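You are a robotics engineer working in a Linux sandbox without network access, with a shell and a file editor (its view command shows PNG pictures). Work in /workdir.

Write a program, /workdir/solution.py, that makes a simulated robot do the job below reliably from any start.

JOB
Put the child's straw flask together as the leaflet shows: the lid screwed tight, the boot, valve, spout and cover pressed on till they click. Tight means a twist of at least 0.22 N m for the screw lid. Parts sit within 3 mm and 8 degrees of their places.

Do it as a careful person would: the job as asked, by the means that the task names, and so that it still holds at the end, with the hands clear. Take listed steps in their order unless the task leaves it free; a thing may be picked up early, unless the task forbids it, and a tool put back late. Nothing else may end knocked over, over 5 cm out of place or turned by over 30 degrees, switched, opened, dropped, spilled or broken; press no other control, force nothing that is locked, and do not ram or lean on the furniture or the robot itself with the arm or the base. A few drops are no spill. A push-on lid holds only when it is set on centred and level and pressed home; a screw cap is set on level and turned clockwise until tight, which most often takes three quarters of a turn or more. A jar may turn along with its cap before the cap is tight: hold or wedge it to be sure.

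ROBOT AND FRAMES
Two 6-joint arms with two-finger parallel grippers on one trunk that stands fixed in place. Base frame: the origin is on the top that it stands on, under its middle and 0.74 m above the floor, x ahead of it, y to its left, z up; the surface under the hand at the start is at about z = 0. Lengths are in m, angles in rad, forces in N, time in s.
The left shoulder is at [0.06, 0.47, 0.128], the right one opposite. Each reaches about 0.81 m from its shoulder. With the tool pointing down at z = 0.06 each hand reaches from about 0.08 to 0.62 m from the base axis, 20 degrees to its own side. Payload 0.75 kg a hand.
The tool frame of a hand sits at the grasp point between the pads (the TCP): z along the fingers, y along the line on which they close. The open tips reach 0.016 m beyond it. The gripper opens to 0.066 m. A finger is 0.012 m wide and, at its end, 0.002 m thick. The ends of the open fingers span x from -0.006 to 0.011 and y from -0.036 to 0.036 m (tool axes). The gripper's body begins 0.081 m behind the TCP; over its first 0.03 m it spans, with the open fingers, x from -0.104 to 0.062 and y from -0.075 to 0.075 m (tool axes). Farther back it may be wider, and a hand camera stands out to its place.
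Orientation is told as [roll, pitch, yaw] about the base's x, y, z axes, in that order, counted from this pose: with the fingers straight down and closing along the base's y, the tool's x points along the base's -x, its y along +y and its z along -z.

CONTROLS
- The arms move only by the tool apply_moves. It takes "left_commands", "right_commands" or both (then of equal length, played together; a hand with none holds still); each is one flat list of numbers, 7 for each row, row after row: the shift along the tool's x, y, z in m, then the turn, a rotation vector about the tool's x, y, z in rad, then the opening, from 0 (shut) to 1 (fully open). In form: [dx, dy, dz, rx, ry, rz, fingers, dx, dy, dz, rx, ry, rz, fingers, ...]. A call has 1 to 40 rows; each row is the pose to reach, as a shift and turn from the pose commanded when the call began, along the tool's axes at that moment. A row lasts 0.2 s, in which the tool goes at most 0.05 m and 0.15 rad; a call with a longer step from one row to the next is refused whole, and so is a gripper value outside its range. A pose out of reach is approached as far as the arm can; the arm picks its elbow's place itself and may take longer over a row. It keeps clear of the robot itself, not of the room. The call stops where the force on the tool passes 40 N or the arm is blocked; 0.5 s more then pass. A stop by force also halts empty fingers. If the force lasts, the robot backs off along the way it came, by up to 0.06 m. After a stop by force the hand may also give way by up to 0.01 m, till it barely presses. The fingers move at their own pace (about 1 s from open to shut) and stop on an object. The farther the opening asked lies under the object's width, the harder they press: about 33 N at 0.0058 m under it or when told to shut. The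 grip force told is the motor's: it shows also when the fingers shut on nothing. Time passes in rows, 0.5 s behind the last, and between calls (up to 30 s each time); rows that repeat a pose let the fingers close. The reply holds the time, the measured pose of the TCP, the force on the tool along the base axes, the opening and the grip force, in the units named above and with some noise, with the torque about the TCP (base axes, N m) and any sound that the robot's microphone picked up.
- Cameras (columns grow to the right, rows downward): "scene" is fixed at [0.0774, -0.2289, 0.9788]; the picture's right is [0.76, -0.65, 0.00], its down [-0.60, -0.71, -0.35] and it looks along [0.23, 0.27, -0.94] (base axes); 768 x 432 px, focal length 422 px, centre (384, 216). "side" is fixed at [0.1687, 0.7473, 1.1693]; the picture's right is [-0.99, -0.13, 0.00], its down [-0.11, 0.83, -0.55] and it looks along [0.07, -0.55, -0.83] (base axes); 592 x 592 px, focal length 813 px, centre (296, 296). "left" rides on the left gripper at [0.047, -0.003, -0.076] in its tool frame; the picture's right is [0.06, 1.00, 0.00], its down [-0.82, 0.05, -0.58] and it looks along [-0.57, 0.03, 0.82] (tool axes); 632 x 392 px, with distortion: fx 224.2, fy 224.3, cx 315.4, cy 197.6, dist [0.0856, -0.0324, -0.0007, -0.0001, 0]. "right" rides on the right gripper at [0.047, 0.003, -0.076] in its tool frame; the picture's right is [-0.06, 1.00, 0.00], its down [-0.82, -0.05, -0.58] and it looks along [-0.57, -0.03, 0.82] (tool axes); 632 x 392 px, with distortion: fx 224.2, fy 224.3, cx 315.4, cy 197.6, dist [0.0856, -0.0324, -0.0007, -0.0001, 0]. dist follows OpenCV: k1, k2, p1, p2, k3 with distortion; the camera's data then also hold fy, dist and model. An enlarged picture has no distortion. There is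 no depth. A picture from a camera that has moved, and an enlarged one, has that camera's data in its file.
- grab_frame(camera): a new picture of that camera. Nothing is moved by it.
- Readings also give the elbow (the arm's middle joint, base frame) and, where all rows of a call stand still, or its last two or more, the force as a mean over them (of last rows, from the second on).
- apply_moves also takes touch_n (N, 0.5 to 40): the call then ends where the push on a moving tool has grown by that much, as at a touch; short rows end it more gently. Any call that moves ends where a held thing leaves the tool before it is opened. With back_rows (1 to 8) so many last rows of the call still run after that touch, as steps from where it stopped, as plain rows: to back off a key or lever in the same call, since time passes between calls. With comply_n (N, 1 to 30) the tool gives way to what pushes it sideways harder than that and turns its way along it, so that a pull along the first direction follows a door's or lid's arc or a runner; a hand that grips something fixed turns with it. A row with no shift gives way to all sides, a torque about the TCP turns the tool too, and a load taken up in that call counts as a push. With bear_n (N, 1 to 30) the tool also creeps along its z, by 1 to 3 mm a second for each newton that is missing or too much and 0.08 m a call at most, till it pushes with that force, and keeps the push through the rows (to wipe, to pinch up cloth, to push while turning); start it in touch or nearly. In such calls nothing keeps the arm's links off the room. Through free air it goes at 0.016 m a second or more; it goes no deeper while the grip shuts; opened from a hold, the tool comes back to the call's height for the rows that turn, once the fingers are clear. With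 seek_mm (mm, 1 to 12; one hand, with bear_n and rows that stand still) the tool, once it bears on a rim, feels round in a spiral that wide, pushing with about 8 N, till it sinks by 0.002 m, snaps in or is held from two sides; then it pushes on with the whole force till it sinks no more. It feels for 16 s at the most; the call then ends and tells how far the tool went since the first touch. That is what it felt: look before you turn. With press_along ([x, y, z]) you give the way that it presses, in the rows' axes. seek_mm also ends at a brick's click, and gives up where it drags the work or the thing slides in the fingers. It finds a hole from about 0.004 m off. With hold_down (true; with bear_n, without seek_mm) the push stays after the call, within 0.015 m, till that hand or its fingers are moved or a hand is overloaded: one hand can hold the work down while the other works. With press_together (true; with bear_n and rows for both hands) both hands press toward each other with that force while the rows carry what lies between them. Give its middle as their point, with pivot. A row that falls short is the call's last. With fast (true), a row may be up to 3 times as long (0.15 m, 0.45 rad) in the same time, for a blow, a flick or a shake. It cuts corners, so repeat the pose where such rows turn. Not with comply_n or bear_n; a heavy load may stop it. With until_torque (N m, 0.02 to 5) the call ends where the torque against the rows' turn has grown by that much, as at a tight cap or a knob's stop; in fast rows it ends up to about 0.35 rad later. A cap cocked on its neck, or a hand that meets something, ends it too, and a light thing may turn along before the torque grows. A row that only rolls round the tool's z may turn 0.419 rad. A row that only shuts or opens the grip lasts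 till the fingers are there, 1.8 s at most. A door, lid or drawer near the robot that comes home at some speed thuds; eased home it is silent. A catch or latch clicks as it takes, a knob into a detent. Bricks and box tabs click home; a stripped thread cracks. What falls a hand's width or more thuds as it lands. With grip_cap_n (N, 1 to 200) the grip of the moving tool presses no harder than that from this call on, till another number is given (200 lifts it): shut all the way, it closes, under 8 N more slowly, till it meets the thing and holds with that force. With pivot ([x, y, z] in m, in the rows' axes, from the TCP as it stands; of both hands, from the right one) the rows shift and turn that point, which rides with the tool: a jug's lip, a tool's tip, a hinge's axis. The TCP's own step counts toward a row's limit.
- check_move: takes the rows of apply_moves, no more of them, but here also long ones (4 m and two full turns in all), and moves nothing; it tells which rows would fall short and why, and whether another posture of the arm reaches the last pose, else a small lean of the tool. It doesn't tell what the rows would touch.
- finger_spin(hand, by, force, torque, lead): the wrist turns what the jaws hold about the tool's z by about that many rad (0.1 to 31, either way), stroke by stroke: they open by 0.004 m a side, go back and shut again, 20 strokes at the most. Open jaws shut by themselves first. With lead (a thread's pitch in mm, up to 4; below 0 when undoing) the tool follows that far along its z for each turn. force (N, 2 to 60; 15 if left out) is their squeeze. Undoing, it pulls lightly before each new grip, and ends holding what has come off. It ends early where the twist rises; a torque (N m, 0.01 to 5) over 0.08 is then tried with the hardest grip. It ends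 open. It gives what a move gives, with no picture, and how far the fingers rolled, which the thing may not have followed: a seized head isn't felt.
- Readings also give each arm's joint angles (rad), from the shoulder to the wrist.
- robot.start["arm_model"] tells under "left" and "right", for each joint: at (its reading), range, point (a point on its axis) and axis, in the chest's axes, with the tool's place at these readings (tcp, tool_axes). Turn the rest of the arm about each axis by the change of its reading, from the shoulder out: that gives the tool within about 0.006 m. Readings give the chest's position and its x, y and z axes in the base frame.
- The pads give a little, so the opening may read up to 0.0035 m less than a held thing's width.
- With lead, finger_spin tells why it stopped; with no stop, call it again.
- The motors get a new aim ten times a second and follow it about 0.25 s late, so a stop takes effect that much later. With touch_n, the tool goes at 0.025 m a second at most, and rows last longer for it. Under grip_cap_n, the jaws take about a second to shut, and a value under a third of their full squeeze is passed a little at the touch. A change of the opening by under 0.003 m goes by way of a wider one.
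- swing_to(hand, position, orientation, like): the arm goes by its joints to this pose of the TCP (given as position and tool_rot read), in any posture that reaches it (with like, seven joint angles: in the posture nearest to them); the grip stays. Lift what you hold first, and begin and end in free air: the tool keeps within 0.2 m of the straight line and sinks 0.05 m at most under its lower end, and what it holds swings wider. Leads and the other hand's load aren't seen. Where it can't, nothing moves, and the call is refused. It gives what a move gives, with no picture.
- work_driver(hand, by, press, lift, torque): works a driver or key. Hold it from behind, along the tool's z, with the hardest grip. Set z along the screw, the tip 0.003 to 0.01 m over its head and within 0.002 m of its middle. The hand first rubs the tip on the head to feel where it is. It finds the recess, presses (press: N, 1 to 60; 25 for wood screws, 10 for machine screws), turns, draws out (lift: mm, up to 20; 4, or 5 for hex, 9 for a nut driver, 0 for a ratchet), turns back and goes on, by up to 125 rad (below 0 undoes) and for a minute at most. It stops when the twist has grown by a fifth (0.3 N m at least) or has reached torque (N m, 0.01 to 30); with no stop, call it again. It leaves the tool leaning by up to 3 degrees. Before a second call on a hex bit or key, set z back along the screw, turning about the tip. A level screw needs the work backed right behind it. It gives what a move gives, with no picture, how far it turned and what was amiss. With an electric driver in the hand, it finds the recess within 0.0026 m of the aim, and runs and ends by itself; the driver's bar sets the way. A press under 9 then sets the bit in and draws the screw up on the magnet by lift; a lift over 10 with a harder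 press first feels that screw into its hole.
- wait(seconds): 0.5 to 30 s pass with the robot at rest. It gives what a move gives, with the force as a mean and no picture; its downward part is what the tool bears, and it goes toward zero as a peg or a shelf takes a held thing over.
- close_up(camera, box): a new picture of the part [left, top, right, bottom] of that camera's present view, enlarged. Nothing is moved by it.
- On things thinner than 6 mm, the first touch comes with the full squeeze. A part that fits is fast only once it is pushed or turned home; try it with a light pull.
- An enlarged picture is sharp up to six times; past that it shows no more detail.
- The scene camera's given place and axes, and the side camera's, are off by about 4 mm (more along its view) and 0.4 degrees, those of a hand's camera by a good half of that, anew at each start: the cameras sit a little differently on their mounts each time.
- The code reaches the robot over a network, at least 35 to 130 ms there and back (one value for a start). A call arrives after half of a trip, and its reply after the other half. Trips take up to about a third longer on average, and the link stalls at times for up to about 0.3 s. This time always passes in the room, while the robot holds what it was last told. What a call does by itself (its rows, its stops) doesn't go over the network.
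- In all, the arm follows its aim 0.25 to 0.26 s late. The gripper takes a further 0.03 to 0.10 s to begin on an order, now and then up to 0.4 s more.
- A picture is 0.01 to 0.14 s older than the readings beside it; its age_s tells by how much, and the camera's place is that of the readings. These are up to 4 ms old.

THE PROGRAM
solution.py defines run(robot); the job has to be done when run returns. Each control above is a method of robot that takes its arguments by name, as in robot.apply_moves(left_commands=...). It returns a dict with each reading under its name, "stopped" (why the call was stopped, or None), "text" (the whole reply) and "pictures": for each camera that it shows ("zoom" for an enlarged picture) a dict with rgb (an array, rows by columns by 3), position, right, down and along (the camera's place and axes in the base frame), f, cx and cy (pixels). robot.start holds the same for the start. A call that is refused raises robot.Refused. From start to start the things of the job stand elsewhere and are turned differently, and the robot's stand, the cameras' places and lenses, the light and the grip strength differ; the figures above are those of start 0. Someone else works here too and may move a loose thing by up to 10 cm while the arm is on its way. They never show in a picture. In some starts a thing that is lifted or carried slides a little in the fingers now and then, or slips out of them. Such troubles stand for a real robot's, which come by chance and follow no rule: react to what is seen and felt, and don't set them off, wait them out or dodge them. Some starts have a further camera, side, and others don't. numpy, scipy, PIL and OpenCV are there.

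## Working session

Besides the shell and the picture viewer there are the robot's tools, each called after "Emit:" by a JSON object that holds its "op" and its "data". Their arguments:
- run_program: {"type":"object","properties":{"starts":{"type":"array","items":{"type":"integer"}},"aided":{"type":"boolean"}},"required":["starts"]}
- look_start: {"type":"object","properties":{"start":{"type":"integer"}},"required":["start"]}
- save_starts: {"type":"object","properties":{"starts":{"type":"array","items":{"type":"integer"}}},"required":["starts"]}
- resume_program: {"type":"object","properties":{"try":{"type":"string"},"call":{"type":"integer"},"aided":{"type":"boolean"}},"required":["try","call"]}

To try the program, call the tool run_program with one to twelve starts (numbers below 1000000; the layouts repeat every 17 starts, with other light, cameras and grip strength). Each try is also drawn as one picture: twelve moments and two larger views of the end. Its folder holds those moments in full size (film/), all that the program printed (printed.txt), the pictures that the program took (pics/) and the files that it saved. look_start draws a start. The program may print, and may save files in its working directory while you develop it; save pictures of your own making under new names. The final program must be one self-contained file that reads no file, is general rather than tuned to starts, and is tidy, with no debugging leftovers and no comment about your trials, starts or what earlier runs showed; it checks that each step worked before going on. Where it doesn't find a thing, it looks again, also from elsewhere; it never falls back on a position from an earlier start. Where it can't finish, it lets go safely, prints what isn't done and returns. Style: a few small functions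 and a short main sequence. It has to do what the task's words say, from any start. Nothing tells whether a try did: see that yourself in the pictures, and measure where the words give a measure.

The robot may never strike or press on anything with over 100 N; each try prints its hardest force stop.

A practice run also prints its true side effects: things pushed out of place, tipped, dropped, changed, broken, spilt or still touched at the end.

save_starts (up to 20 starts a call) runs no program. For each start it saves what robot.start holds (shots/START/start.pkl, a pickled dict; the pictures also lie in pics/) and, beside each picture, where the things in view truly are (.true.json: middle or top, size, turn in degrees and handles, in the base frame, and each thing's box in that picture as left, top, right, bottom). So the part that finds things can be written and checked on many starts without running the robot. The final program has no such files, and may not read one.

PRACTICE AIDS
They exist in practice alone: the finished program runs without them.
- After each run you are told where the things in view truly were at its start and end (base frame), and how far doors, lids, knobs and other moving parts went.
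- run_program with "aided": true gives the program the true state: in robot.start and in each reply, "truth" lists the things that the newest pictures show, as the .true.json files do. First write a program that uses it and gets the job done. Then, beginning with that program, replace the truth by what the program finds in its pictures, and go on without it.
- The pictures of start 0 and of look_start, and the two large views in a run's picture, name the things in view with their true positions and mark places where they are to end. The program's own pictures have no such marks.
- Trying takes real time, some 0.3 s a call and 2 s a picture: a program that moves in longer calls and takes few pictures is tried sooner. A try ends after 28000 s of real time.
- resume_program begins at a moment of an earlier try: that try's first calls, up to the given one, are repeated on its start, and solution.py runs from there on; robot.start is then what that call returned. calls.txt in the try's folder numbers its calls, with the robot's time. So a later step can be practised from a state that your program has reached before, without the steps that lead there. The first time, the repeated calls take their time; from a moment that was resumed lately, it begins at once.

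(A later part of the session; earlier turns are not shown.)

```bash
cd /workdir && cat src/f_room.py src/g_find.py
```

```text
# ---------------------------------------------------------------- keeping clear

FINGER_POINTS = np.vstack([block(xs, ys, (z, z)) for xs, ys, z in (
    ((-2, 8), (0, 2), 16), ((-7, 11), (1, 8), 0), ((-13, 16), (3, 16), -20), ((-20, 22), (4, 35), -40), ((-27, 28), (6, 42), -60))])
BODY_POINTS = np.vstack([block((-32, 32), (-75, 75), (-105, -81)), block((35, 65), (-14, 14), (-90, -66)),
                         block((-111, -45), (-30, 30), (-130, -81)), block((-40, 40), (-40, 40), (-220, -125))])
FOREARM_SKIN = np.array([(0, y, z) for y, z in ((0, -.04), (.035, -.02), (-.035, -.02))])
POLE = [(0, 0, .052, .08), (0, 0, .04, .14), (-.015, 0, .04, 2), (-.07, 0, .05, 2)]       # posts are (x, y, radius, top)
BASES = [(.06, y, radius, top) for y in (.47, -.47) for radius, top in ((.112, .105), (.07, .2))]
TALLEST, ROOM_TO_SPARE = .27, .007


class Room:
    """What stands on the table. Beyond the ground on which parts were seen there may be anything."""

    def __init__(self):
        self.parts, self.ground = {}, [np.array([(x, y, 0) for x in (-.2, .22) for y in (-.6, .6)])]
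        self.fence, self.spare = None, ROOM_TO_SPARE

    def add(self, part):
        self.parts[part.name] = part
        self.ground.append(circle(part.shape.radius + .028, 12) + part.o)
        self.fence = ConvexHull(np.vstack(self.ground)[:, :2]).equations

    def without(self, part):
        twin = copy(self)
        twin.parts = {name: other for name, other in self.parts.items() if other is not part}
        return twin

    def near(self, part, distance):
        return [other for other in self.parts.values() if other.name != part.name and apart(other.o, part.o) < distance]

    def posts(self, *ignore):
        return np.array([*POLE, *BASES, *(post for name, part in self.parts.items() if name not in ignore for post in part.posts())])

    def snug_posts(self, *ignore):
        """The posts, with the stack as it is shaped and a little slimmer, for a hand that works right on it."""
        stack = self.parts['stack']
        tiers = [(*stack.at(z)[:2], r - ROOM_TO_SPARE, z - ROOM_TO_SPARE) for r, z in stack.shape.corners]
        return np.array([*self.posts('stack', *ignore), *tiers])

    def clearance(self, P, posts):
        """The least distance from the points P to the posts, the table and the unknown ground."""
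        x, y, radius, top = posts.T
        gaps = [np.maximum(np.hypot(P[:, :1] - x, P[:, 1:2] - y) - radius, P[:, 2:] - top).min(), 10 * (P[:, 2].min() + .002)]
        if self.fence is not None:
            inside = -(P[:, :2] @ self.fence[:, :2].T + self.fence[:, 2]).max(1)
            gaps.append(np.maximum(inside + .4 * P[:, 2], P[:, 2] - TALLEST).min())
        return min(gaps)


def hand_points(opening, held=None):
    """Points on a hand and on what it holds, in the tool's frame."""
    finger = FINGER_POINTS + [0, opening / 2, 0]
    return np.vstack([finger, finger * [1, -1, 1], BODY_POINTS, *([held.points()] if held else [])])


def forearm_points(side, q):
    """Points along the underside and the flanks of the forearm."""
    waist = rz(q[0])
    elbow, along = SHOULDER[side] + waist @ ry(q[1]) @ UPPER_ARM, waist @ ry(q[1] + q[2])[:, 2]
    return (elbow + along * np.arange(.1, .31, .04)[:, None, None] + FOREARM_SKIN @ waist.T).reshape(-1, 3)


def allowed(q, spare=0):
    """Whether a posture is within the joints' ranges, with the elbow over the table; spare, up to 1, narrows them."""
    if q is None:
        return False
    low, high = np.array([[-2.7, -.85, .5, -1.3, -1.55, -2.88], [2.7, 1.6, 2.8, 1.3, 2.15, 2.88]])
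    margin = spare * np.array([.1, .08, .27, .15, .08, .12])
    return ((low + margin < q).all() and (q < high - np.minimum(margin, .1)).all() and abs(q[4]) > .2 + .1 * spare
            and np.sin(-q[1]) * abs(np.sin(q[0])) < .45 - .04 * spare)


def reaches(side, p, R):
    return allowed(joints_for(side, p, R), 1)


def sweep(corners):
    """Joint waypoints through these postures."""
    path = []
    for a, b in zip(corners, corners[1:]):
        n = int(max(abs(b - a)[:3].sum() / .07, abs(b - a).sum() / .12)) + 1
        path += [a + (b - a) * t for t in np.arange(1, n + 1) / n]
    return path


def lifts(hand, p, R, gap):
    """Postures from the pose (p, R) up, or else back, as far as the arm gets without coming closer to anything."""
    postures = [hand.solve(p, R)]
    for _ in range(14):
        steps = [p + .02 * unit(UP - R[:, 2] * back) for back in (0, 1, 4)]
        for p in (p for p in steps if allowed(joints_for(hand.side, p, R), .3)):
            q = hand.solve(p, R)
            if gap(q) > min(.01, gap(postures[0]) - .003):
                postures.append(q)
                break
        else:
            break
    return postures


def detours(a, b):
    """Postures round about the straight way between two postures, with the tool leaning as it does there."""
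    swerves = [(waist, lift, bend, 0, -lift - bend, 0) for waist in (-.25, 0, .25)
               for lift, bend in ((-.25, .3), (-.3, .1), (-.6, .6), (-.6, .3), (-.9, .7), (.2, -.4), (0, -.4))]
    return [q for t in (0, .5, 1) for q in a + (b - a) * t + swerves if allowed(q)]


def cheapest(nodes, costs, goal, gap, least):
    """The cheapest way from the first node to the goal; links not in costs cost more the closer they pass things."""
    lengths = np.linalg.norm((nodes[:, None] - nodes) * [.4, .4, .3, .08, .08, .05], axis=2) + .02
    free = np.array([gap(q) > least for q in nodes])
    graph = np.where(free[:, None] & free, lengths, np.inf)
    graph[tuple(np.array(list(costs)).T)] = list(costs.values())
    while True:
        before, way = dijkstra(graph, indices=0, return_predecessors=True)[1], [goal]
        while way[0] > 0:
            way.insert(0, before[way[0]])
        fresh = [link for link in zip(way, way[1:]) if link not in costs]
        if way[0] < 0 or not fresh:
            return list(nodes[way]) if way[0] == 0 else None
        for a, b in fresh:
            gaps = np.array([gap(q) for q in sweep([nodes[a], nodes[b]])] + [gap(nodes[a])])
            crowding = 10 * np.mean(ramp(gaps, .03, .005) ** 2) * lengths[a, b] + .3 * ramp(gaps.min(), .025, .005)
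            graph[a, b] = costs[a, b] = lengths[a, b] + crowding if gaps.min() > least else np.inf


def travel(room, hand, p, R):
    """Go up, across and down to (p, R), on a short way that keeps well clear of everything."""
    opening = hand.opening if hand.held else max(hand.opening, hand.grip * FULL_OPENING)
    points, posts, gaps = hand_points(opening, hand.held), room.posts(), {}

    def gap(q):
        if q.tobytes() not in gaps:
            at, axes = hand.pose(q)
            P = np.vstack([points @ axes.T + at, forearm_points(hand.side, q)])
            gaps[q.tobytes()] = min(room.clearance(P, posts), P[:, 2].min() + .005)
        return gaps[q.tobytes()]

    up, down = lifts(hand, *hand.pose(), gap), lifts(hand, p, R, gap)[::-1]
    goal = len(up + down) - 1
    costs = {(0, 0): np.inf, **{(i, i + 1): .03 for i in range(goal) if i != len(up) - 1}}
    nodes = np.array(up + down + detours(up[0], down[-1]))
    way = cheapest(nodes, dict(costs), goal, gap, .006) or cheapest(nodes, costs, goal, gap, -.002)
    if not way:
        raise Trouble(f'the {hand.side} hand has no clear way')
    trace('travel', hand, min(gap(q) for q in sweep(way)[3:-3] or way), len(way))
    hand.follow(sweep(way))


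# ---------------------------------------------------------------- finding things

def on_level(pic, through, z):
    """Where the camera's ray through a point comes down to the height z."""
    eye = pic['position']
    return eye + (through - eye) * (z - eye[2]) / min(through[2] - eye[2], -1e-6)


def resting(part, fallen):
    """The ways in which a part can rest on the table: as it belongs and, if it may have fallen, on its side."""
    rests = [part.placed(UP * STRAW_FOOT * (part.name == 'straw'), LEVEL)]
    if fallen and part.shape.height > part.shape.radius:
        rests += [part.placed(UP * part.shape.radius, rz(a) @ ry(np.pi / 2)) for a in np.arange(0, 2 * np.pi, .26)]
    for rest in rests:
        rest.aloft = False
    return rests


def shifted(pic, rest, through):
    """The resting part, moved over the table until the picture shows its middle in line with a point."""
    middle = rest.at(rest.shape.height / 2)
    return rest.moved(on_level(pic, through, middle[2]) - middle, LEVEL)


def spots(pic, rests):
    """The four likeliest poses of a part in a wide picture, the best first."""
    (rows, columns), shape, matches = pic['rgb'].shape[:2], rests[0].shape, []
    for u in np.linspace(32, columns - 32, columns // 64 + 1):
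        for v in np.linspace(32, rows - 32, rows // 64 + 1):
            ray = pic['along'] + ((u - pic['cx']) * pic['right'] + (v - pic['cy']) * pic['down']) / pic['f']
            parts = [shifted(pic, rest, pic['position'] + ray) for rest in rests]
            if not (-.35 < parts[0].o[0] < .8 and abs(parts[0].o[1]) < .75):
                continue
            uv = project(pic, np.vstack([part.points() for part in parts]))
            tile = cropped(pic, 1, np.maximum(uv.min(0) - 40, 0).astype(int), np.maximum(uv.max(0) + 40, 1).astype(int))
            for part in parts if layer(tile, shape.tints[0]).max() > .5 else ():
                for pixels in (34, 8):
                    found = search(tile, shape, part.o, part.R, pixels * ((part.o - pic['position']) @ pic['along']) / pic['f'])
                    for _, o in found:
                        part = shifted(pic, part, o + part.R[:, 2] * shape.height / 2)
                matches += [(score, part) for score, _ in found if score > .3]
    kept = []
    for _, part in sorted(matches, key=lambda match: -match[0]):
        if all(apart(part.o, other.o) > .025 or part.R[:, 2] @ other.R[:, 2] < .5 for other in kept):
            kept.append(part)
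    yield from kept[:4]


def on_paper(pic, part):
    """From 0 to 1: how much the ground about a part looks like the leaflet and not like the table."""
    def coolness(P):
        rgb = sample(pic, 'soft', P)
        rgb = rgb[(rgb.max(1) > 100) & (rgb.min(1) > .55 * rgb.max(1))]
        return np.median(rgb[:, 2] / rgb[:, 0]) if len(rgb) else np.nan

    around = np.vstack([circle(part.shape.radius + gap, 48) for gap in (.008, .016, .024)]) + part.o * [1, 1, 0]
    return ramp(np.nan_to_num(coolness(around) - coolness(block((50, 350), (-350, 350), (0, 0)))), .035, .08)


def confirm(camera, pic, part, room):
    """How well an enlarged picture shows the part about this pose, and the part where it does."""
    distance, in_holder = np.linalg.norm(part.o - pic['position']), part.name == 'straw' and part.upright() and not part.aloft
    zoom = camera.picture(part.points(), .025 / distance * pic['f'])
    veil = camera.veil(zoom, [Part('holder', part.o * [1, 1, 0], shape=HOLDER)] if in_holder else room.near(part, .03))
    lean = .1 if part.aloft or not part.upright() else .03 if in_holder or isinstance(camera, Hand) else .005
    found, o, R, _ = locate(zoom, part.shape, part.o, part.R, .02, .06 * distance, lean, veil)
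    score = found - .2 * on_paper(pic, part) - .2 * ramp(abs(o[2] - part.o[2]) / distance, .05, .15) - .03 * (not part.upright())
    trace('spot', camera, part, zoom, veil, found, o, R, score)
    seen = part.placed(o, R)
    if seen.loop is not None:
        aim_loop(zoom, seen)
    axis = R[:, 2] if part.aloft else UP if part.upright() else unit(R[:, 2] * [1, 1, 0])
    return score, shifted(zoom, seen.aligned(part.o, axis), seen.at(seen.shape.height / 2))


def recognise(camera, pic, part, room, fallen):
    """The part where it was noted or else at one of its likeliest spots in a wide picture; None if it is at none."""
    best = .72, None
    for guess in chain([room.parts[part.name]] if part.name in room.parts else [], spots(pic, resting(part, fallen))):
        best = max(best, confirm(camera, pic, guess, room), key=lambda pair: pair[0])
        if best[0] > .85:
            break
    return best[1]
```

```bash
cd /workdir && cat src/h_plan.py
```

```text
# ---------------------------------------------------------------- planning

VIEW_OFFSETS = ((.06, 0), (.03, .06), (.03, -.06), (0, .07), (0, -.07), (-.03, .05), (-.03, -.05), (0, 0))
HEADROOM = .028                                            # of a held part that passes over the stack
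Grasp = namedtuple('Grasp', 'hand R')


def opening_for(part):
    return min(FULL_OPENING, part.facts.width + .02)


def grip_point(part, R):
    """Where the tool, with the axes R, must be to grip the part."""
    p = part.at(part.facts.grip) - R @ PAD
    return p + UP * max(0, .002 - (FINGER_POINTS @ R.T + p)[:, 2].min())


def hovering(part, R):
    """Where the tool is straight over its grip on the part, with the fingertips clear of its top."""
    return np.r_[grip_point(part, R)[:2], part.points()[:, 2].max() + .023]


def viewpoints(room, hand, part, R, up=.063):
    """Clear places this high over a part from which the empty hand, with the axes R, sees it; the best first."""
    back, side = unit(R[:, :2].T * [1, 1, 0]) * (.3 + up / .09)
    places = [hovering(part, R) + UP * up + back * b + side * s for b, s in VIEW_OFFSETS]
    points, posts = hand_points(FULL_OPENING), room.posts()
    return [p for p in places if hand.faces(part, p, R) and merit(room, hand, [p], R, points, posts) > 1]


def side_views(foot, R):
    """Two places for a held part's foot, about this one, from which the camera sees past it to what is below."""
    back = unit(R[:, 0] * [1, 1, 0]) * (-.018 - .06 * R[2, 0])
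    return [foot + back + unit(R[:, 1] * [1, 1, 0]) * y for y in (.075, -.06)]


def merit(room, hand, places, R, points, posts):
    """How well the hand can be at all these places with the axes R: 0 if it cannot, over 1 if it can with some to spare."""
    postures = [joints_for(hand.side, p, R) for p in places]
    if not all(allowed(q) for q in postures):
        return 0
    gap = min(room.clearance(np.vstack([points @ R.T + p, forearm_points(hand.side, q)]), posts) for p, q in zip(places, postures))
    roomy = gap > room.spare and all(allowed(q, 1) for q in postures)
    comfort = min(gap, .018) - .03 * np.arccos(min(1, -R[2, 2])) - .0015 * abs(postures[0][5]) - .006 * abs(postures[0][3])
    return (gap > .001) * (.5 + roomy + comfort)


def ranked(options, least=1):
    return [option for merit, option in sorted(options, key=lambda pair: -pair[0]) if merit > least]


def grasps(room, hands, part):
    """The ways to grip a part, the best first."""
    points, axis = hand_points(opening_for(part)), part.R[:, 2]
    posts = np.array([*(room.snug_posts if part.aloft else room.posts)(part.name), *part.loop_posts()])
    if part.upright():
        tools = [between(UP, axis) @ rz(a) @ ry(np.pi - pitch) for a in np.arange(0, 6.2, .2) for pitch in (-.6, -.45, -.3, 0, .15, .3, .45, .6)]
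    else:
        tools = [rz(np.arctan2(axis[1], axis[0]) + a) @ ry(np.pi - pitch) for a in (0, np.pi) for pitch in np.arange(-.9, 1, .1)]
    return ranked((merit(room, hand, [grip_point(part, R), hovering(part, R), hovering(part, R) + UP * .04], R, points, posts), Grasp(hand, R))
                  for hand in hands for R in tools)


def seat_on(stack, name, height):
    """Where the foot of a part is, at this height, on its way down to its place on the stack."""
    return stack.at(height) + (PEG_OFFSET * stack.peg if name == 'valve' else 0)


def suits(held, R, stack):
    """Whether the loop keeps out of the left hand's way, and the fingers out of the peg's, with the tool's axes R."""
    if held.name == 'ring':
        return R @ held.R[:, 0] @ unit((SHOULDER['left'] - stack.o) * [1, 1, 0]) < .2
    return held.name not in ('valve', 'spout') or abs(R[:, 1] @ stack.peg) < .38


def loop_room(room, held, R):
    """A small bonus for turning the ring's loop away from the parts that are still to be picked up."""
    tip = room.parts['stack'].o + R @ held.R[:, 0] * .06
    return .3 * min(.12, *(apart(tip, part.o) for part in room.parts.values() if part.name not in ('stack', 'ring')))


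def turns(held, axis):
    """The tool's axes, all round, with which a held part lies along this axis."""
    return [turn(axis * a) @ between(held.R[:, 2], axis) for a in np.arange(0, 6.2, .2)]


def table_puts(room, hand, held, spot, least=0):
    """The tool's axes with which a held part can be put on the table as spot is; the best first."""
    points, posts = hand_points(opening_for(held), held), room.posts(held.name)
    return ranked([(merit(room, hand, [spot.o + UP * z - R @ held.o for z in (0, .035)], R, points, posts), R)
                   for R in turns(held, spot.R[:, 2])], least)


def stack_puts(room, hand, held, least=0):
    """The tool's axes with which a held part can be put on the stack; the best first."""
    stack, options = room.parts['stack'], []
    over, seat = stack.at(stack.shape.height + HEADROOM), seat_on(stack, held.name, held.facts.release)
    laden = hand_points(opening_for(held), held), room.posts(held.name)
    bare = hand_points(opening_for(held)), room.snug_posts(held.name)
    for R in (R for R in turns(held, UP) if suits(held, R, stack)):
        above = merit(room, hand, [foot - R @ held.o for foot in (over, *side_views(over, R))], R, *laden)
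        both = above and min(above, .03 + merit(room, hand, [seat - R @ held.o], R, *bare))
        options.append((both + loop_room(room, held, R) if both and held.name == 'ring' else both, R))
    return ranked(options, least)


def first_route(room, hands, part, spots=(None,)):
    """The best grasp with which a part can be put on one of these spots, or else on the stack; and that spot."""
    hopeless = set()
    for hand, R in grasps(room, hands, part):
        held = part.moved(-grip_point(part, R) @ R, R.T)
        kind = hand.side, *held.R[:, 2].round(1), *held.R[:, 0].round(1) * (part.name == 'ring')
        for spot in spots if kind not in hopeless else ():
            if table_puts(room, hand, held, spot, 1) if spot else stack_puts(room, hand, held, 1):
                if viewpoints(room, hand, part, R):
                    return Grasp(hand, R), spot
                break
        else:
            hopeless.add(kind)
    return None


def steadying(site):
    """The left tool's axes and its places, from far to near, on its way to hold the flask from the side."""
    R = pointing('left', site, 1.5)
    way = unit(R[:, 2] * [1, 1, 0])
    return R, [site * [1, 1, 0] + UP * z - way * back for back, z in ((.13, .13), (.07, .09), (.04, .07), (.008, .07))]


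def hinders(site, part):
    """Whether a loose part would be in the way of the work at this site."""
    if part.aloft or part.name in ('stack', 'straw'):
        return False
    if part.name in ('valve', 'spout', 'cover', 'holder'):
        R, places = steadying(site)
        P = np.vstack([hand_points(FULL_OPENING) @ R.T + p for p in places])
        if any(np.maximum(np.hypot(P[:, 0] - x, P[:, 1] - y) - radius, P[:, 2] - top).min() < .012 for x, y, radius, top in part.posts()):
            return True
    return any(apart(site, post) < post[2] + (.058 if part.name == 'flask' else .085) for post in part.posts())


def crowd(room, site):
    return [part for part in room.parts.values() if part.name != 'holder' and hinders(site, part)]


def workable(room, site):
    """Whether both arms can work on a flask that stands here."""
    R, places = steadying(site)
    fixed = room.posts(*(name for name in room.parts if name != 'holder'))
    return (all(reaches('left', p, R) and room.clearance(hand_points(FULL_OPENING) @ R.T + p, fixed) > .012 for p in places)
            and all(reaches('right', p, pointing('right', p)) for z in (.12, .3) for p in circle(.03, 4) + site + UP * z)
            and room.clearance(np.vstack([circle(.11, 16) + UP * .21, circle(.06, 12)]) + site, fixed) > .015
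            and not ('holder' in room.parts and hinders(site, room.parts['holder'])))


def sites(room, stack):
    """The workable places for the stack; first those that call for the least moving about."""
    def effort(site):
        return len(crowd(room, site)) + .8 * (site is not here) + 2 * apart(site, (.24, -.15))

    here = stack.o * [1, 1, 0]
    return (site for site in sorted([here, *block((140, 440), (-300, 0), (0, 0))], key=effort) if workable(room, site))


def free_spots(room, part, site, lying=False):
    """The part at places out of the way that the right arm reaches, upright or lying; the nearest and roomiest first."""
    posts, options = room.posts(part.name), []
    for middle in block((0, 440), (-440, 60), (0, 0))[::2]:
        axis = unit((SHOULDER['right'] - middle) * [1, 1, 0]) if lying else UP
        spot = part.aligned(middle + (UP * part.shape.radius - axis * part.shape.height / 2) * lying, axis)
        spot.aloft, spot.loop = False, None
        gap = room.clearance(np.vstack([circle(radius, 8) + (x, y, .025) for x, y, radius, _ in spot.posts()]), posts)
        if gap > .03 and .2 + .12 * lying < apart(middle, SHOULDER['right']) < .5 and not hinders(site, spot):
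            elbow_room = min(apart(middle, post) - post[2] - part.shape.radius for post in posts)
            options.append((min(gap, .04) + min(elbow_room, .07) - .05 * apart(middle, part.o), spot))
    return [spot for spot in ranked(options, -1) if apart(spot.o, site) > .14]
```

```bash
cd /workdir && cat src/i_steps.py
```

```text
# ---------------------------------------------------------------- keeping track

ORDER = ('flask', 'ring', 'seal', 'lid', 'straw', 'valve', 'spout', 'cover')
LOOKOUTS = ((.28, .47, -1.2), (.28, .47, -.2), (.25, .15, 0), (.25, .15, -1.6), (.25, .15, -2.8), (.25, .15, 1.5))


class Job:
    """The two hands, the cameras, what is known of the table, and how far the flask is put together."""

    def __init__(self, robot):
        self.left, self.right = self.hands = [Hand(robot, side) for side in ('left', 'right')]
        self.cameras = [Camera(robot, name) for name in ('scene', 'side') if name in robot.start['pictures']]
        self.mishaps = Trouble, robot.Refused, cv2.error, ValueError
        self.room, self.heights, self.site, self.turned = Room(), {}, None, 0.
        self.stack = stacked({}, Part('boot'))
        self.out, self.upset = list(self.hands), False

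    def build(self, name, height):
        """Count a part in with the stack."""
        self.heights[name] = height
        self.room.parts.pop(name, None)
        self.note(stacked(self.heights, self.stack))

    def note(self, part):
        """Enter where a part now stands."""
        self.room.add(part)
        if part.name == 'stack':
            self.stack = part
        if part.name == 'straw' and part.upright() and not part.aloft:
            self.room.add(Part('holder', part.o * [1, 1, 0], shape=HOLDER))

    def use(self, hand):
        """Make way for this hand."""
        for other in self.out:
            if other is not hand:
                travel(self.room, other, *lookout(other, *LOOKOUTS[0]))
        self.out = [hand] if hand else []


def lookout(hand, x, y, azimuth):
    """A high pose from which a hand looks this way; the place and way are the left hand's, mirrored for the right."""
    mirror = 1 if hand.side == 'left' else -1
    return np.array([x, y * mirror, .32]), rz(azimuth * mirror) @ ry(np.pi)


def get_ready(job):
    """Take both hands out of the fixed cameras' view, and find how their own cameras sit."""
    for hand in job.hands:
        hand.glide(*lookout(hand, *LOOKOUTS[0]))
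        hand.seat_camera()
    job.out = []


def cameras(job):
    """Cameras to look with: the fixed ones, then the hands' from one place after another."""
    yield from job.cameras
    for place in LOOKOUTS:
        for hand in job.hands:
            p, R = lookout(hand, *place)
            if not hand.held and reaches(hand.side, p, R):
                job.use(hand)
                hand.grip = 1.
                travel(job.room, hand, p, R)
                for part in [part for part in job.room.parts.values() if part.facts and hand.faces(part, p, R)][:3]:
                    hand.watch(part)
                    hand.look()
                yield hand
                if place == LOOKOUTS[2]:
                    yield job.cameras[0]


def spy(job, camera, pic, part):
    """Find a part in a camera's wide picture and note it. True if it was found."""
    seen = recognise(camera, pic, part, job.room, job.upset)
    if seen:
        seen.doubt = .012 if camera in job.hands else .006
        job.note(seen)
    return bool(seen)


def survey(job):
    """Find the stack and all loose parts afresh."""
    job.use(None)
    held = [hand.held.name for hand in job.hands if hand.held]
    wanted = [part for part in [job.stack, *(Part(name) for name in ORDER if name not in job.heights)] if part.name not in held]
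    for camera in cameras(job):
        pic = camera.picture()
        wanted = [part for part in wanted if not spy(job, camera, pic, part)]
        if not wanted:
            return
    raise Trouble('cannot find: ' + ', '.join(part.name for part in wanted))


# ---------------------------------------------------------------- picking up and putting down

def glance(job, hand, p, R):
    """Go to (p, R) and look at the watched part. True if it is there."""
    travel(job.room, hand, p, R)
    return hand.look(job.room.near(hand.part, .15))


def approach(job, hand, part, R):
    """Look at a part from well over it, then from near by; where it has gone, look about."""
    hand.grip, before = 1., copy(part)
    hand.watch(part)
    far = viewpoints(job.room, hand, part, R)
    if not (any(glance(job, hand, p, R) for p in far[:2])
            and any(glance(job, hand, p, R) for p in viewpoints(job.room, hand, part, R, .013)[:2] + far[:1])):
        job.upset = True
        raise (Moved if spy(job, hand, hand.picture(), part) else Trouble)(f'the {part.name} is not where it was')
    shift = (part.o - before.o) * [1, 1, 0]
    for other in job.room.near(part, .15):
        if other.doubt == before.doubt > part.doubt and np.linalg.norm(shift) < .02:
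            other.o = other.o + shift                      # the camera that placed both was off by the same
    return between(before.R[:, 2], part.R[:, 2]) @ R


def shut_on(hand, width, name):
    hand.fingers(0)
    if not -.005 < hand.opening - width < .003:
        raise Trouble(f'the fingers missed the {name}')


def close_on(job, hand, part, R, pad=PAD):
    """Look at a part, come down around it and shut the fingers."""
    job.use(hand)
    R = approach(job, hand, part, R)
    p, hand.grip = grip_point(part, R) + R @ (PAD - pad), opening_for(part) / FULL_OPENING
    hand.settle(np.r_[p[:2], hovering(part, R)[2]], R, PAD, .001, .003)
    hand.glide(p + UP * .001, R, .01)
    hand.settle(p, R, PAD, .0013, .0015)
    shut_on(hand, part.facts.width, part.name)
    trace('shut', hand, part)


def pick(job, part, grasp):
    close_on(job, grasp.hand, part, grasp.R)
    part.aloft = False
    grasp.hand.take_hold(job.room.parts.pop(part.name))


def check_hold(hand):
    """Measure the held part again, and make sure that it is there."""
    if not hand.measure_hold() and not hand.holds():
        raise Trouble(f'the {hand.held.name} has left the fingers')


def let_go(hand):
    part, hand.held = hand.carried(), None
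    hand.relax()
    hand.fingers(part.facts.width + .012)
    return part


def put_down(job, hand, spot):
    """Put the held part on the table as spot is."""
    axis, R = spot.R[:, 2], first(table_puts(job.room, hand, hand.held, spot), f'the {spot.name} cannot be put down')
    travel(job.room, hand, *hand.tool_for(spot.o + UP * .035, axis, R))
    check_hold(hand)
    p, R = hand.tool_for(spot.o, axis, R)
    hand.glide(p + UP * .003, R, .01)
    hand.settle(p, R, hand.held.o, .004, .002)
    part = let_go(hand)
    part.doubt = .005
    job.note(part.aligned(np.r_[part.o[:2], spot.o[2]], axis))


def move(job, part, spots):
    """Carry a part to one of these spots. False if neither hand can."""
    route = spots and first_route(job.room, job.hands, part, spots)
    if route:
        pick(job, part, route[0])
        put_down(job, route[0].hand, route[1])
    return bool(route)


def spots_for(job, part, keep_off=None):
    """Where a part could stand out of the way, well away from the point keep_off if there is one."""
    if part.name == 'stack':
        spots = (part.aligned(site, UP) for site in sites(job.room, part) if not crowd(job.room, site))
    else:
        spots = free_spots(job.room, part, job.site) if part.name not in ('holder', 'straw') else []
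    return list(islice((spot for spot in spots if keep_off is None or apart(spot.o, keep_off) > .16), 12))


def move_aside(job, part):
    """Stand a part on a free spot; or else, if it lies, lay it there more handily; or else move a neighbour."""
    if part.name != 'stack' and move(job, part, spots_for(job, part)):
        return
    if not part.upright() and not part.aloft:
        if move(job, part, [spot for spot in free_spots(job.room, part, job.site, True) if apart(spot.o, part.o) > .03][:12]):
            return
    neighbours = sorted([] if part.aloft else job.room.near(part, .17), key=lambda other: (
        not grasps(job.room.without(other), job.hands, part), other.name == 'stack', apart(other.o, part.o)))
    if not any(move(job, other, spots_for(job, other, part.o)) for other in neighbours):
        job.room.spare /= 2
        raise Trouble(f'no hand gets at the {part.name}')


def clear_site(job):
    """Have the stack stand where both arms can work on it, with nothing in their way."""
    for _ in range(8):
        if job.site is None or apart(job.site, job.stack.o) > .02:
            job.site = first(sites(job.room, job.stack), 'there is no room to work')
        there = job.stack.upright() and apart(job.site, job.stack.o) < .02
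        in_the_way = crowd(job.room, job.site)
        trace('site', job.site, [part.name for part in in_the_way])
        if there and (job.turned or not in_the_way):
            return
        if in_the_way or not move(job, job.stack, [job.stack.aligned(job.site, UP)]):
            move_aside(job, in_the_way[0] if in_the_way else job.stack)
    raise Trouble('the place for the work does not come clear')


def fetch(job, name):
    """Get a part into the right hand so that it can go on the stack; by way of a free spot if need be."""
    for _ in range(5):
        part = job.room.parts[name]
        if not part.aloft:
            clear_site(job)
            part = job.room.parts[name]
        route = first_route(job.room, [job.right], part)
        if route:
            return pick(job, part, route[0])
        move_aside(job, part)
    raise Trouble(f'no hand can bring the {name}')


# ---------------------------------------------------------------- putting a part on

def find_peg(job, hand):
    """How well the hand's last view shows the lid's peg in each direction."""
    veil = hand.veil(hand.view, [job.stack, *([hand.carried()] if hand.held else [])])
    return peg_scores(hand.view, job.stack, circle(PEG_OFFSET, 180) + UP * FACTS['valve'].seat, veil)


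def study(job, poses, with_peg):
    """Look at the stack with the right hand from these poses until it has been seen twice."""
    hand, stack, scores = job.right, job.stack, []
    job.use(hand)
    hand.watch(stack)
    for i, (p, R) in enumerate(poses):
        travel(job.room, hand, p, R)
        if hand.held and i == 0:
            check_hold(hand)
        if hand.look(job.room.near(stack, .15)):
            scores.append(find_peg(job, hand) if with_peg else 0)
        if len(scores) == 2:
            break
    else:
        raise Trouble('the flask is not where it was')
    if with_peg:
        scores = np.convolve(np.tile(np.nan_to_num(scores, nan=.4).mean(0), 3), [.25, .5, .25], 'same')[180:360]
        best, rival = scores.max(), np.roll(scores, -scores.argmax())[12:-12].max()
        trace('peg', scores.argmax() * 2, best.round(2), rival.round(2))
        if best > rival + .12:
            stack.peg = stack.R @ circle(1, 180)[scores.argmax()]


def overlooking(job, part, up=.063):
    """Poses from which the empty right hand sees a part on the stack."""
    for R in job.right.pose()[1], pointing('right', part.o), pointing('right', part.o, 0, 2):
        for p in viewpoints(job.room, job.right, part, R, up):
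            yield p, R


def find_lid_peg(job):
    """Look at the screwed lid from two sides, and find its peg."""
    job.right.grip = 1.
    for start in (1, 3, 5):
        study(job, islice(overlooking(job, job.stack, .04), start, start + 4), True)
        if job.stack.peg is not None:
            return
    raise Trouble("the lid's peg is not seen")


def line_up(job):
    """Bring the held part just over its place on the stack; gives the tool's axes."""
    hand, stack, name = job.right, job.stack, job.right.held.name
    top = stack.shape.height + HEADROOM
    for _ in range(2):
        R = first(stack_puts(job.room, hand, hand.held), f'the {name} cannot be put on as it is held')
        study(job, (hand.tool_for(side_views(stack.at(top + up), R)[i], UP, R) for up in (0, .025) for i in (0, 1)), name == 'valve')
        if suits(hand.held, R, stack):
            break
    travel(job.room, hand, *hand.tool_for(seat_on(stack, name, top - .01), stack.R[:, 2], R))
    check_hold(hand)
    if hand.held.shape.radius < .015:
        hand.look()
    hand.settle(*hand.tool_for(seat_on(stack, name, hand.held.facts.entry + .004), stack.R[:, 2], R), hand.held.o, .0006, .002)
    return R


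def lower(job, R):
    """Let the held part down into its place and press it home if it clicks. False if it hangs up on the way."""
    hand, stack, name, facts = job.right, job.stack, job.right.held.name, job.right.held.facts
    hand.heard = ''
    for height in sorted({max(facts.entry - .007, facts.release), facts.release}, reverse=True):
        p, R = hand.tool_for(seat_on(stack, name, height), stack.R[:, 2], R)
        hand.glide(p, R, .004 if facts.entry - height < .03 else .008)
        for _ in range(2):
            if hand.miss(p, R, hand.held.o)[2] < -.002 and not hand.clicked():
                hand.glide(p, R, .004)
        trace('lower', hand, height, hand.miss(p, R, hand.held.o))
        if hand.miss(p, R, hand.held.o)[2] < -.0042 and not hand.clicked():
            return False
    for newtons in (8, 14, 20) if facts.clicks else ():
        if not hand.clicked():
            hand.press(hand.carried().o, newtons)
            trace('lower', hand, newtons, hand.miss(p, R, hand.held.o))
    return True


def push_home(hand, part):
    """Press on top of a part with the fingertips until it clicks."""
    top, tip, (p, R) = part.at(part.shape.height), np.array([.003, 0, .016]), hand.pose()
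    hand.glide(np.r_[p[:2], top[2] + .03], R, .01)
    hand.fingers(.036 if part.name == 'flask' else 0)
    straight = between(R[:, 2], -UP) @ R
    R = straight if reaches(hand.side, top + UP * .04, straight) else R
    hand.settle(top + UP * .005 - R @ tip, R, tip, .001, .003)
    hand.glide(top - R @ tip, R, .002)
    for newtons in (15, 24, 32):
        if not hand.clicked():
            hand.press(top, newtons)
            trace('lower', hand, newtons, hand.miss(top - R @ tip, R, tip))


def set_on(job):
    """Put the part that the right hand holds on the stack, let go of it, and see to its click."""
    hand, facts, name = job.right, job.right.held.facts, job.right.held.name
    if not any(lower(job, line_up(job)) for _ in range(3)):
        raise Trouble(f'the {name} hangs up')
    part = let_go(hand).aligned(seat_on(job.stack, name, facts.seat), job.stack.R[:, 2])
    part.aloft, part.doubt = True, .005
    job.note(part)
    if facts.clicks and not hand.clicked():
        push_home(hand, part)


def in_place(seen, wanted, eye):
    """Whether a part is seen where it is wanted; the thinner it is, the less its distance from the eye counts."""
    off, sight = seen.at(seen.facts.grip) - wanted.at(seen.facts.grip), unit(seen.at(seen.facts.grip) - eye)
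    off = off - sight * (off @ sight) * (1 - seen.shape.radius / .035)
    trace('sits', seen.name, (off * 1e3).round(1), np.degrees(np.arccos(min(1, seen.R[:, 2] @ wanted.R[:, 2]))).round(1))
    return np.linalg.norm(off) < .0035 and seen.R[:, 2] @ wanted.R[:, 2] > np.cos(.08)


def sits(job, part, height):
    """Whether the right hand sees a part in its place, at this height, on the rest of the stack. Notes where it is."""
    hand, rest, last = job.right, stacked({name: z for name, z in job.heights.items() if name != part.name}, job.stack), None
    job.use(hand)
    hand.grip = 1.
    hand.watch(rest)
    for p, R in islice(overlooking(job, part), 3):
        travel(job.room, hand, p, R)
        hand.look([part, *job.room.near(rest, .15)])
        job.stack.o, wanted = rest.o, part.aligned(rest.at(height), rest.R[:, 2])
        seen = hand.measure(wanted, .008, .06, [rest]) or hand.measure(wanted, .02, .15, [rest])
        if seen and in_place(seen, wanted, hand.placed(hand.lens)['position']):
            return True
        last = seen or last
    if not last:
        raise Trouble(f'the {part.name} is not seen on the flask')
    part.o, part.R = last.o, last.R
    return False


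def mount(job, name):
    """Put one part in its place on the stack; if it does not end up home, take it off and do it again."""
    facts = FACTS[name]
    for _ in range(4):
        part = job.room.parts.get(name)
        if part and part.aloft and (job.right.clicked() if facts.clicks else sits(job, part, facts.seat)):
            if name == 'ring':
                job.stack.R = part.aligned(part.o, job.stack.R[:, 2]).R
            return job.build(name, facts.seat)
        if not job.right.held:
            fetch(job, name)
        set_on(job)
    raise Trouble(f'the {name} is not home')


# ---------------------------------------------------------------- screwing the lid

THREAD_PITCH, RUN_DOWN = .003, 11.4                        # m per turn; rad that one hand turns the lid by itself
TIGHT_ENOUGH, TIGHT_AIM = .3, .4                           # N m as read, friction included
LID_PAD = PAD * [.3, 1, 1]


def lid_grip(job):
    """The height at which the right hand grips the lid, and its axes: wound right back, later clear of the left hand."""
    foot, site = max(TIGHT_LID, FACTS['lid'].seat - THREAD_PITCH * job.turned / (2 * np.pi)), job.stack.o
    heading = 2.8 if job.turned < RUN_DOWN - 3 else bearing('left', site) + np.pi - bearing('right', site) + .9
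    return foot + FACTS['lid'].grip, pointing('right', site, 0, heading)


def stroke(job, by, step, **options):
    """Turn the lid clockwise with a light push, following its thread. Gives what stopped it, if anything."""
    hand = job.right
    (p, R), start = hand.pose(), hand.q
    rest = hand.resting_aim() + hand.strain(p, -UP * 9)
    way = hand.solve(p - UP * THREAD_PITCH * by / (2 * np.pi), R) - start + [0, 0, 0, 0, 0, by]
    n = int(by / step) + 1
    hand.send([rest + way * k / n for k in range(1, n + 1)], **options)
    job.turned += hand.q[5] - start[5]
    job.stack.o = (hand.pose()[0] + hand.pose()[1] @ LID_PAD) * [1, 1, 0]
    trace('stroke', hand, job.turned)
    return hand.stopped


def regrip(job):
    """Let go of the lid, wind the wrist back and grip again."""
    hand, (height, R) = job.right, lid_grip(job)
    p = job.stack.at(height) - R @ LID_PAD
    hand.relax()
    hand.fingers(FULL_OPENING)
    hand.follow(sweep([hand.q, hand.solve(p + UP * .003, hand.pose()[1]), hand.solve(p + UP * .003, R)]))
    hand.settle(p, R, LID_PAD, .001, .002)
    shut_on(hand, FACTS['lid'].width, 'lid')


def steady_flask(job):
    """Grip the flask from the side with the left hand."""
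    hand, stack = job.left, copy(job.stack)
    hand.grip, job.out = 1., list(job.hands)
    hand.watch(stack)
    R, places = steadying(stack.o)
    seen = glance(job, hand, places[0], R)
    hand.glide(steadying(stack.o)[1][1], R)
    if not hand.look() and not seen:
        raise Trouble('the left hand does not see the flask')
    hand.settle(steadying(stack.o)[1][2], R, PAD, .0015, .003)
    hand.look()
    hand.settle(steadying(stack.o)[1][3], R, PAD, .0015, .003)
    shut_on(hand, FACTS['flask'].width, 'flask')


def tighten(job):
    """Turn on in small steps until the wrist reads the full twist; gives the highest reading."""
    hand, highest = job.right, 0
    for _ in range(10):
        hand.send([hand.aim + [0, 0, 0, 0, 0, .012 * min(k, 3)] for k in range(1, 8)])
        highest = max(highest, abs(hand.torque[2]))
        trace('stroke', hand, job.turned)
        if highest > TIGHT_AIM:
            break
    return highest


def screw_lid(job):
    """Run the lid down with the right hand, then twist it tight while the left holds the flask."""
    clear_site(job)
    height, R = lid_grip(job)
    job.stack.facts = FACTS['lid']._replace(grip=height)
    close_on(job, job.right, job.stack, R, LID_PAD)
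    while job.turned < RUN_DOWN - 3:
        if stroke(job, min(5.65, RUN_DOWN - job.turned), .143):
            raise Trouble('the lid does not turn')
        regrip(job)
    job.build('lid', TIGHT_LID)
    steady_flask(job)
    for _ in range(9):
        if stroke(job, 1.8, .046, until_torque=.15) and tighten(job) > TIGHT_ENOUGH:
            break
        regrip(job)
    else:
        raise Trouble('the lid does not come tight')
    withdraw(job)
    if not sits(job, Part('lid', job.stack.at(TIGHT_LID)), TIGHT_LID):
        raise Trouble('the lid is not all the way down')


# ---------------------------------------------------------------- the job

def withdraw(job):
    """Open the empty hands that are out, and take them back from what they were at."""
    for hand in (hand for hand in (job.right, job.left) if hand in job.out):
        hand.relax()
        if hand.held and not hand.holds():
            hand.held = None
        if not hand.held:
            hand.fingers(max(hand.grip * FULL_OPENING, hand.opening + .02))
        p, R = hand.pose()
        if R[2, 2] > -.2:
            hand.follow(hand.line(p - R[:, 2] * .09 + UP * .015, R, .015))
        elif p[2] < .2 and allowed(joints_for(hand.side, p + UP * .04, R)):
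            hand.glide(p + UP * .04, R, .015)


def set_aside(job, hand):
    """Put down what a hand still holds: standing if it can, else lying."""
    job.use(hand)
    check_hold(hand)
    part = hand.carried()
    spots = spots_for(job, part) + free_spots(job.room, part, job.site, True)
    put_down(job, hand, first((spot for spot in spots if table_puts(job.room, hand, hand.held, spot)), f'no room for the {part.name}'))


def recover(job):
    """Draw back, look at the table afresh, and empty the hands; only a straw that can still go on is kept."""
    withdraw(job)
    survey(job)
    for hand in job.hands:
        if hand.held and not (hand is job.right and hand.held.name == 'straw' and stack_puts(job.room, hand, hand.held)):
            set_aside(job, hand)


def attempt(job, step, *args):
    """Do a step; where it goes wrong, recover and try again."""
    trace('step', job, step.__name__, args)
    trouble = None
    for _ in range(8):
        try:
            if trouble and not isinstance(trouble, Moved):
                recover(job)
            return step(job, *args)
        except job.mishaps as mishap:
            print(mishap)
            trace('trouble', job)
            trouble, job.upset = mishap, True
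    raise Trouble(f'gave up: {trouble}')


def finish(job):
    """Let go of anything still held, on the table, and take both hands clear."""
    for hand in job.hands:
        if hand.held:
            set_aside(job, hand)
    job.use(None)


def run(robot):
    job = Job(robot)
    steps = [(get_ready,), (survey,), *((mount, name) for name in ORDER[:4]),
             (screw_lid,), (find_lid_peg,), *((mount, name) for name in ORDER[4:])]
    try:
        while steps:
            attempt(job, *steps[0])
            steps.pop(0)
    except Trouble as trouble:
        print(f'{trouble}. Not done:', ', '.join(' '.join([step.__name__, *args]) for step, *args in steps))
    try:
        attempt(job, finish)
    except Trouble as trouble:
        print(f'{trouble}. The hands are not clear.')
```

```bash
cd /workdir && cat dev/full.py && cat dev/build.py && cat dev/dry.py && cat dev/sum.py && ls dev tmp | head -100
```

```text
import sys,os; sys.path.insert(0,'/workdir/dev')
from harness import harness
import flask
def run(robot): harness(robot,flask.run)
import glob,re,sys
s=''.join(open(f).read() for f in sorted(glob.glob('/workdir/src/[a-z]_*.py'))).rstrip()+'\n'
open('/workdir/dev/flask.py','w').write(s.replace("\nUP = ","\nfrom tr import trace\nUP = ",1))
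if 'final' in sys.argv: open('/workdir/solution.py','w').write(re.sub(r'(?m)^ *trace\(.*\n','',s))
"""dry run of planning: perfect robot, perfect sight"""
import sys,pickle,time,numpy as np; sys.path.insert(0,'/workdir/dev')
import flask as F, tr
from prof import SHORT
class Rb:
    Refused=KeyError
    def __init__(s): s.start=pickle.load(open('/workdir/shots/0/start.pkl','rb')); s.log=[]
EV=[]
def trace(kind,*a):
    if kind=='shut': h=a[0]; EV.append('%s:%s%.1f'%(a[1].name,h.side[0],np.arccos(-h.pose()[1][2,2])))
    if kind=="travel" and a[1]<.002: EV.append("!%.0f"%(a[1]*1e3))
    if kind=='trouble':
        import traceback; EV.append('TROUBLE %s %s'%(sys.exc_info()[1],[f.name for f in traceback.extract_tb(sys.exc_info()[2])])); raise SystemExit
F.trace=trace
def send(s,aims,**o):
    for a in F.in_rows(s.side,s.aim,aims):
        (p,R),(p0,R0)=F.links(s.side,a)[-1],F.links(s.side,s.aim)[-1]
        if np.linalg.norm(p-p0)>.05 or np.linalg.norm(F.angle(R@R0.T))>.15: EV.append('STEP')
        s.aim=s.q=a
    s.stopped='torque' if 'until_torque' in o else None; s.torque=np.ones(3); s.heard='snap'
    s.opening=s.grip*.066 if s.grip else s.width
    ROWS[0]+=len(aims)
ROWS=[0]
def watch(s,part): s.part=part; s.width=.055 if s.side=='left' and part.name=='stack' and 'lid' in JOB[0].heights else part.facts.width
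JOB=[None]
def swing(s,q): s.aim=s.q=q; EV.append('swing')
F.Arm.swing=swing; F.Arm.send=send; F.Arm.slack=lambda s,q:(np.zeros(6),np.zeros(6)); F.Arm.strain=lambda s,p,f:np.zeros(6)
F.Hand.veil=lambda *a:None; F.Hand.watch=watch; F.Hand.look=lambda s,*a,**k:True; F.Hand.measure=lambda s,part,*a,**k:part; F.Hand.seat_camera=lambda s:True
def dry(parts,seed=0):
    rng=np.random.default_rng(seed); peg=np.roll(np.arange(180)==0,rng.integers(180))*1.
    F.find_peg=lambda *a:peg
    def survey(job):
        for n,(o,yaw) in parts.items():
            p=F.Part(n,o,F.rz(yaw)); job.note(F.stacked({},p) if n=='boot' else p)
    F.survey=survey; EV.clear(); ROWS[0]=0
    J=F.Job
    def mk(rb): JOB[0]=J(rb); return JOB[0]
    F.Job=mk; t=time.time()
    try: F.run(Rb())
    except SystemExit: pass
    finally: F.Job=J
    return ' '.join(EV),JOB[0],time.time()-t
def layouts():
    from prof import true_base
    L=pickle.load(open('/workdir/tmp/layouts.pkl','rb'))
    return {k:{SHORT[n]:(true_base(t),np.radians(t['yaw'])) for n,t in T.items() if n in SHORT and SHORT[n] in F.SHAPES} for k,T in L.items()}
if __name__=='__main__':
    L=layouts()
    for k in [int(a) for a in sys.argv[1:]] or sorted(L):
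        ev,job,t=dry(L[k],k); print(k,(job.stack.o[:2]*1e3).round(),'%.0fs %d rows'%(t,ROWS[0]),ev,flush=True)
"""summary of a run: python3 dev/sum.py 028"""
import sys,glob,re,pickle,numpy as np
for d in sorted(glob.glob('/workdir/runs/%s_*'%sys.argv[1]),key=lambda d:int(d.split('start')[1])):
    n=int(d.split('start')[1]); L=open(d+'/out.txt').read().split('\n'); step=''; ev=[]
    for i,l in enumerate(L):
        if l.startswith('== STEP'): step=' '.join(l.split()[2:-2]).replace('mount ','')
        if l.startswith('!! TROUBLE'): ev.append('   [%s %s] %s @%s'%(step,l.split()[2],L[i-1].split('  ')[-1][-110:],','.join(re.findall(r"'(\w+):",l)[2:5])))
    print('%d (L%d) %s | last step: %s'%(n,n%17,L[-2][:90],step)); 
    for e in ev[:int(sys.argv[2]) if len(sys.argv)>2 else 4]: print(e)
    if len(ev)>4: print('   ... %d troubles'%len(ev))
dev:
__pycache__
base.py
build.py
bundle.py
bundle2.py
data.py
dbg.py
dry.py
flask.py
full.py
harness.py
prof.py
sum.py
tr.py
v2.py
vis.py
x1.py

tmp:
a.png
a.py
a1.py
b.png
bundle.pkl
bundle2.pkl
cal.pkl
cal.py
cal2.pkl
cal2.py
cal3.py
d1.py
d2.py
d3.py
e1.py
e2.py
ed.py
f1.pkl
f1.py
f2.py
f3.py
f4.py
f5.py
fing.py
fing2.py
fingers.pkl
id.py
id2.py
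l1.py
l2.py
lay.py
layouts.pkl
m0.png
m1.png
m2.png
o1
o2
ov.py
s1.py
s2.py
src_028
st.py
t1.py
t2.py
t3.py
t4.py
t5.py
t6.py
t7.py
t8.py
views.pkl
```

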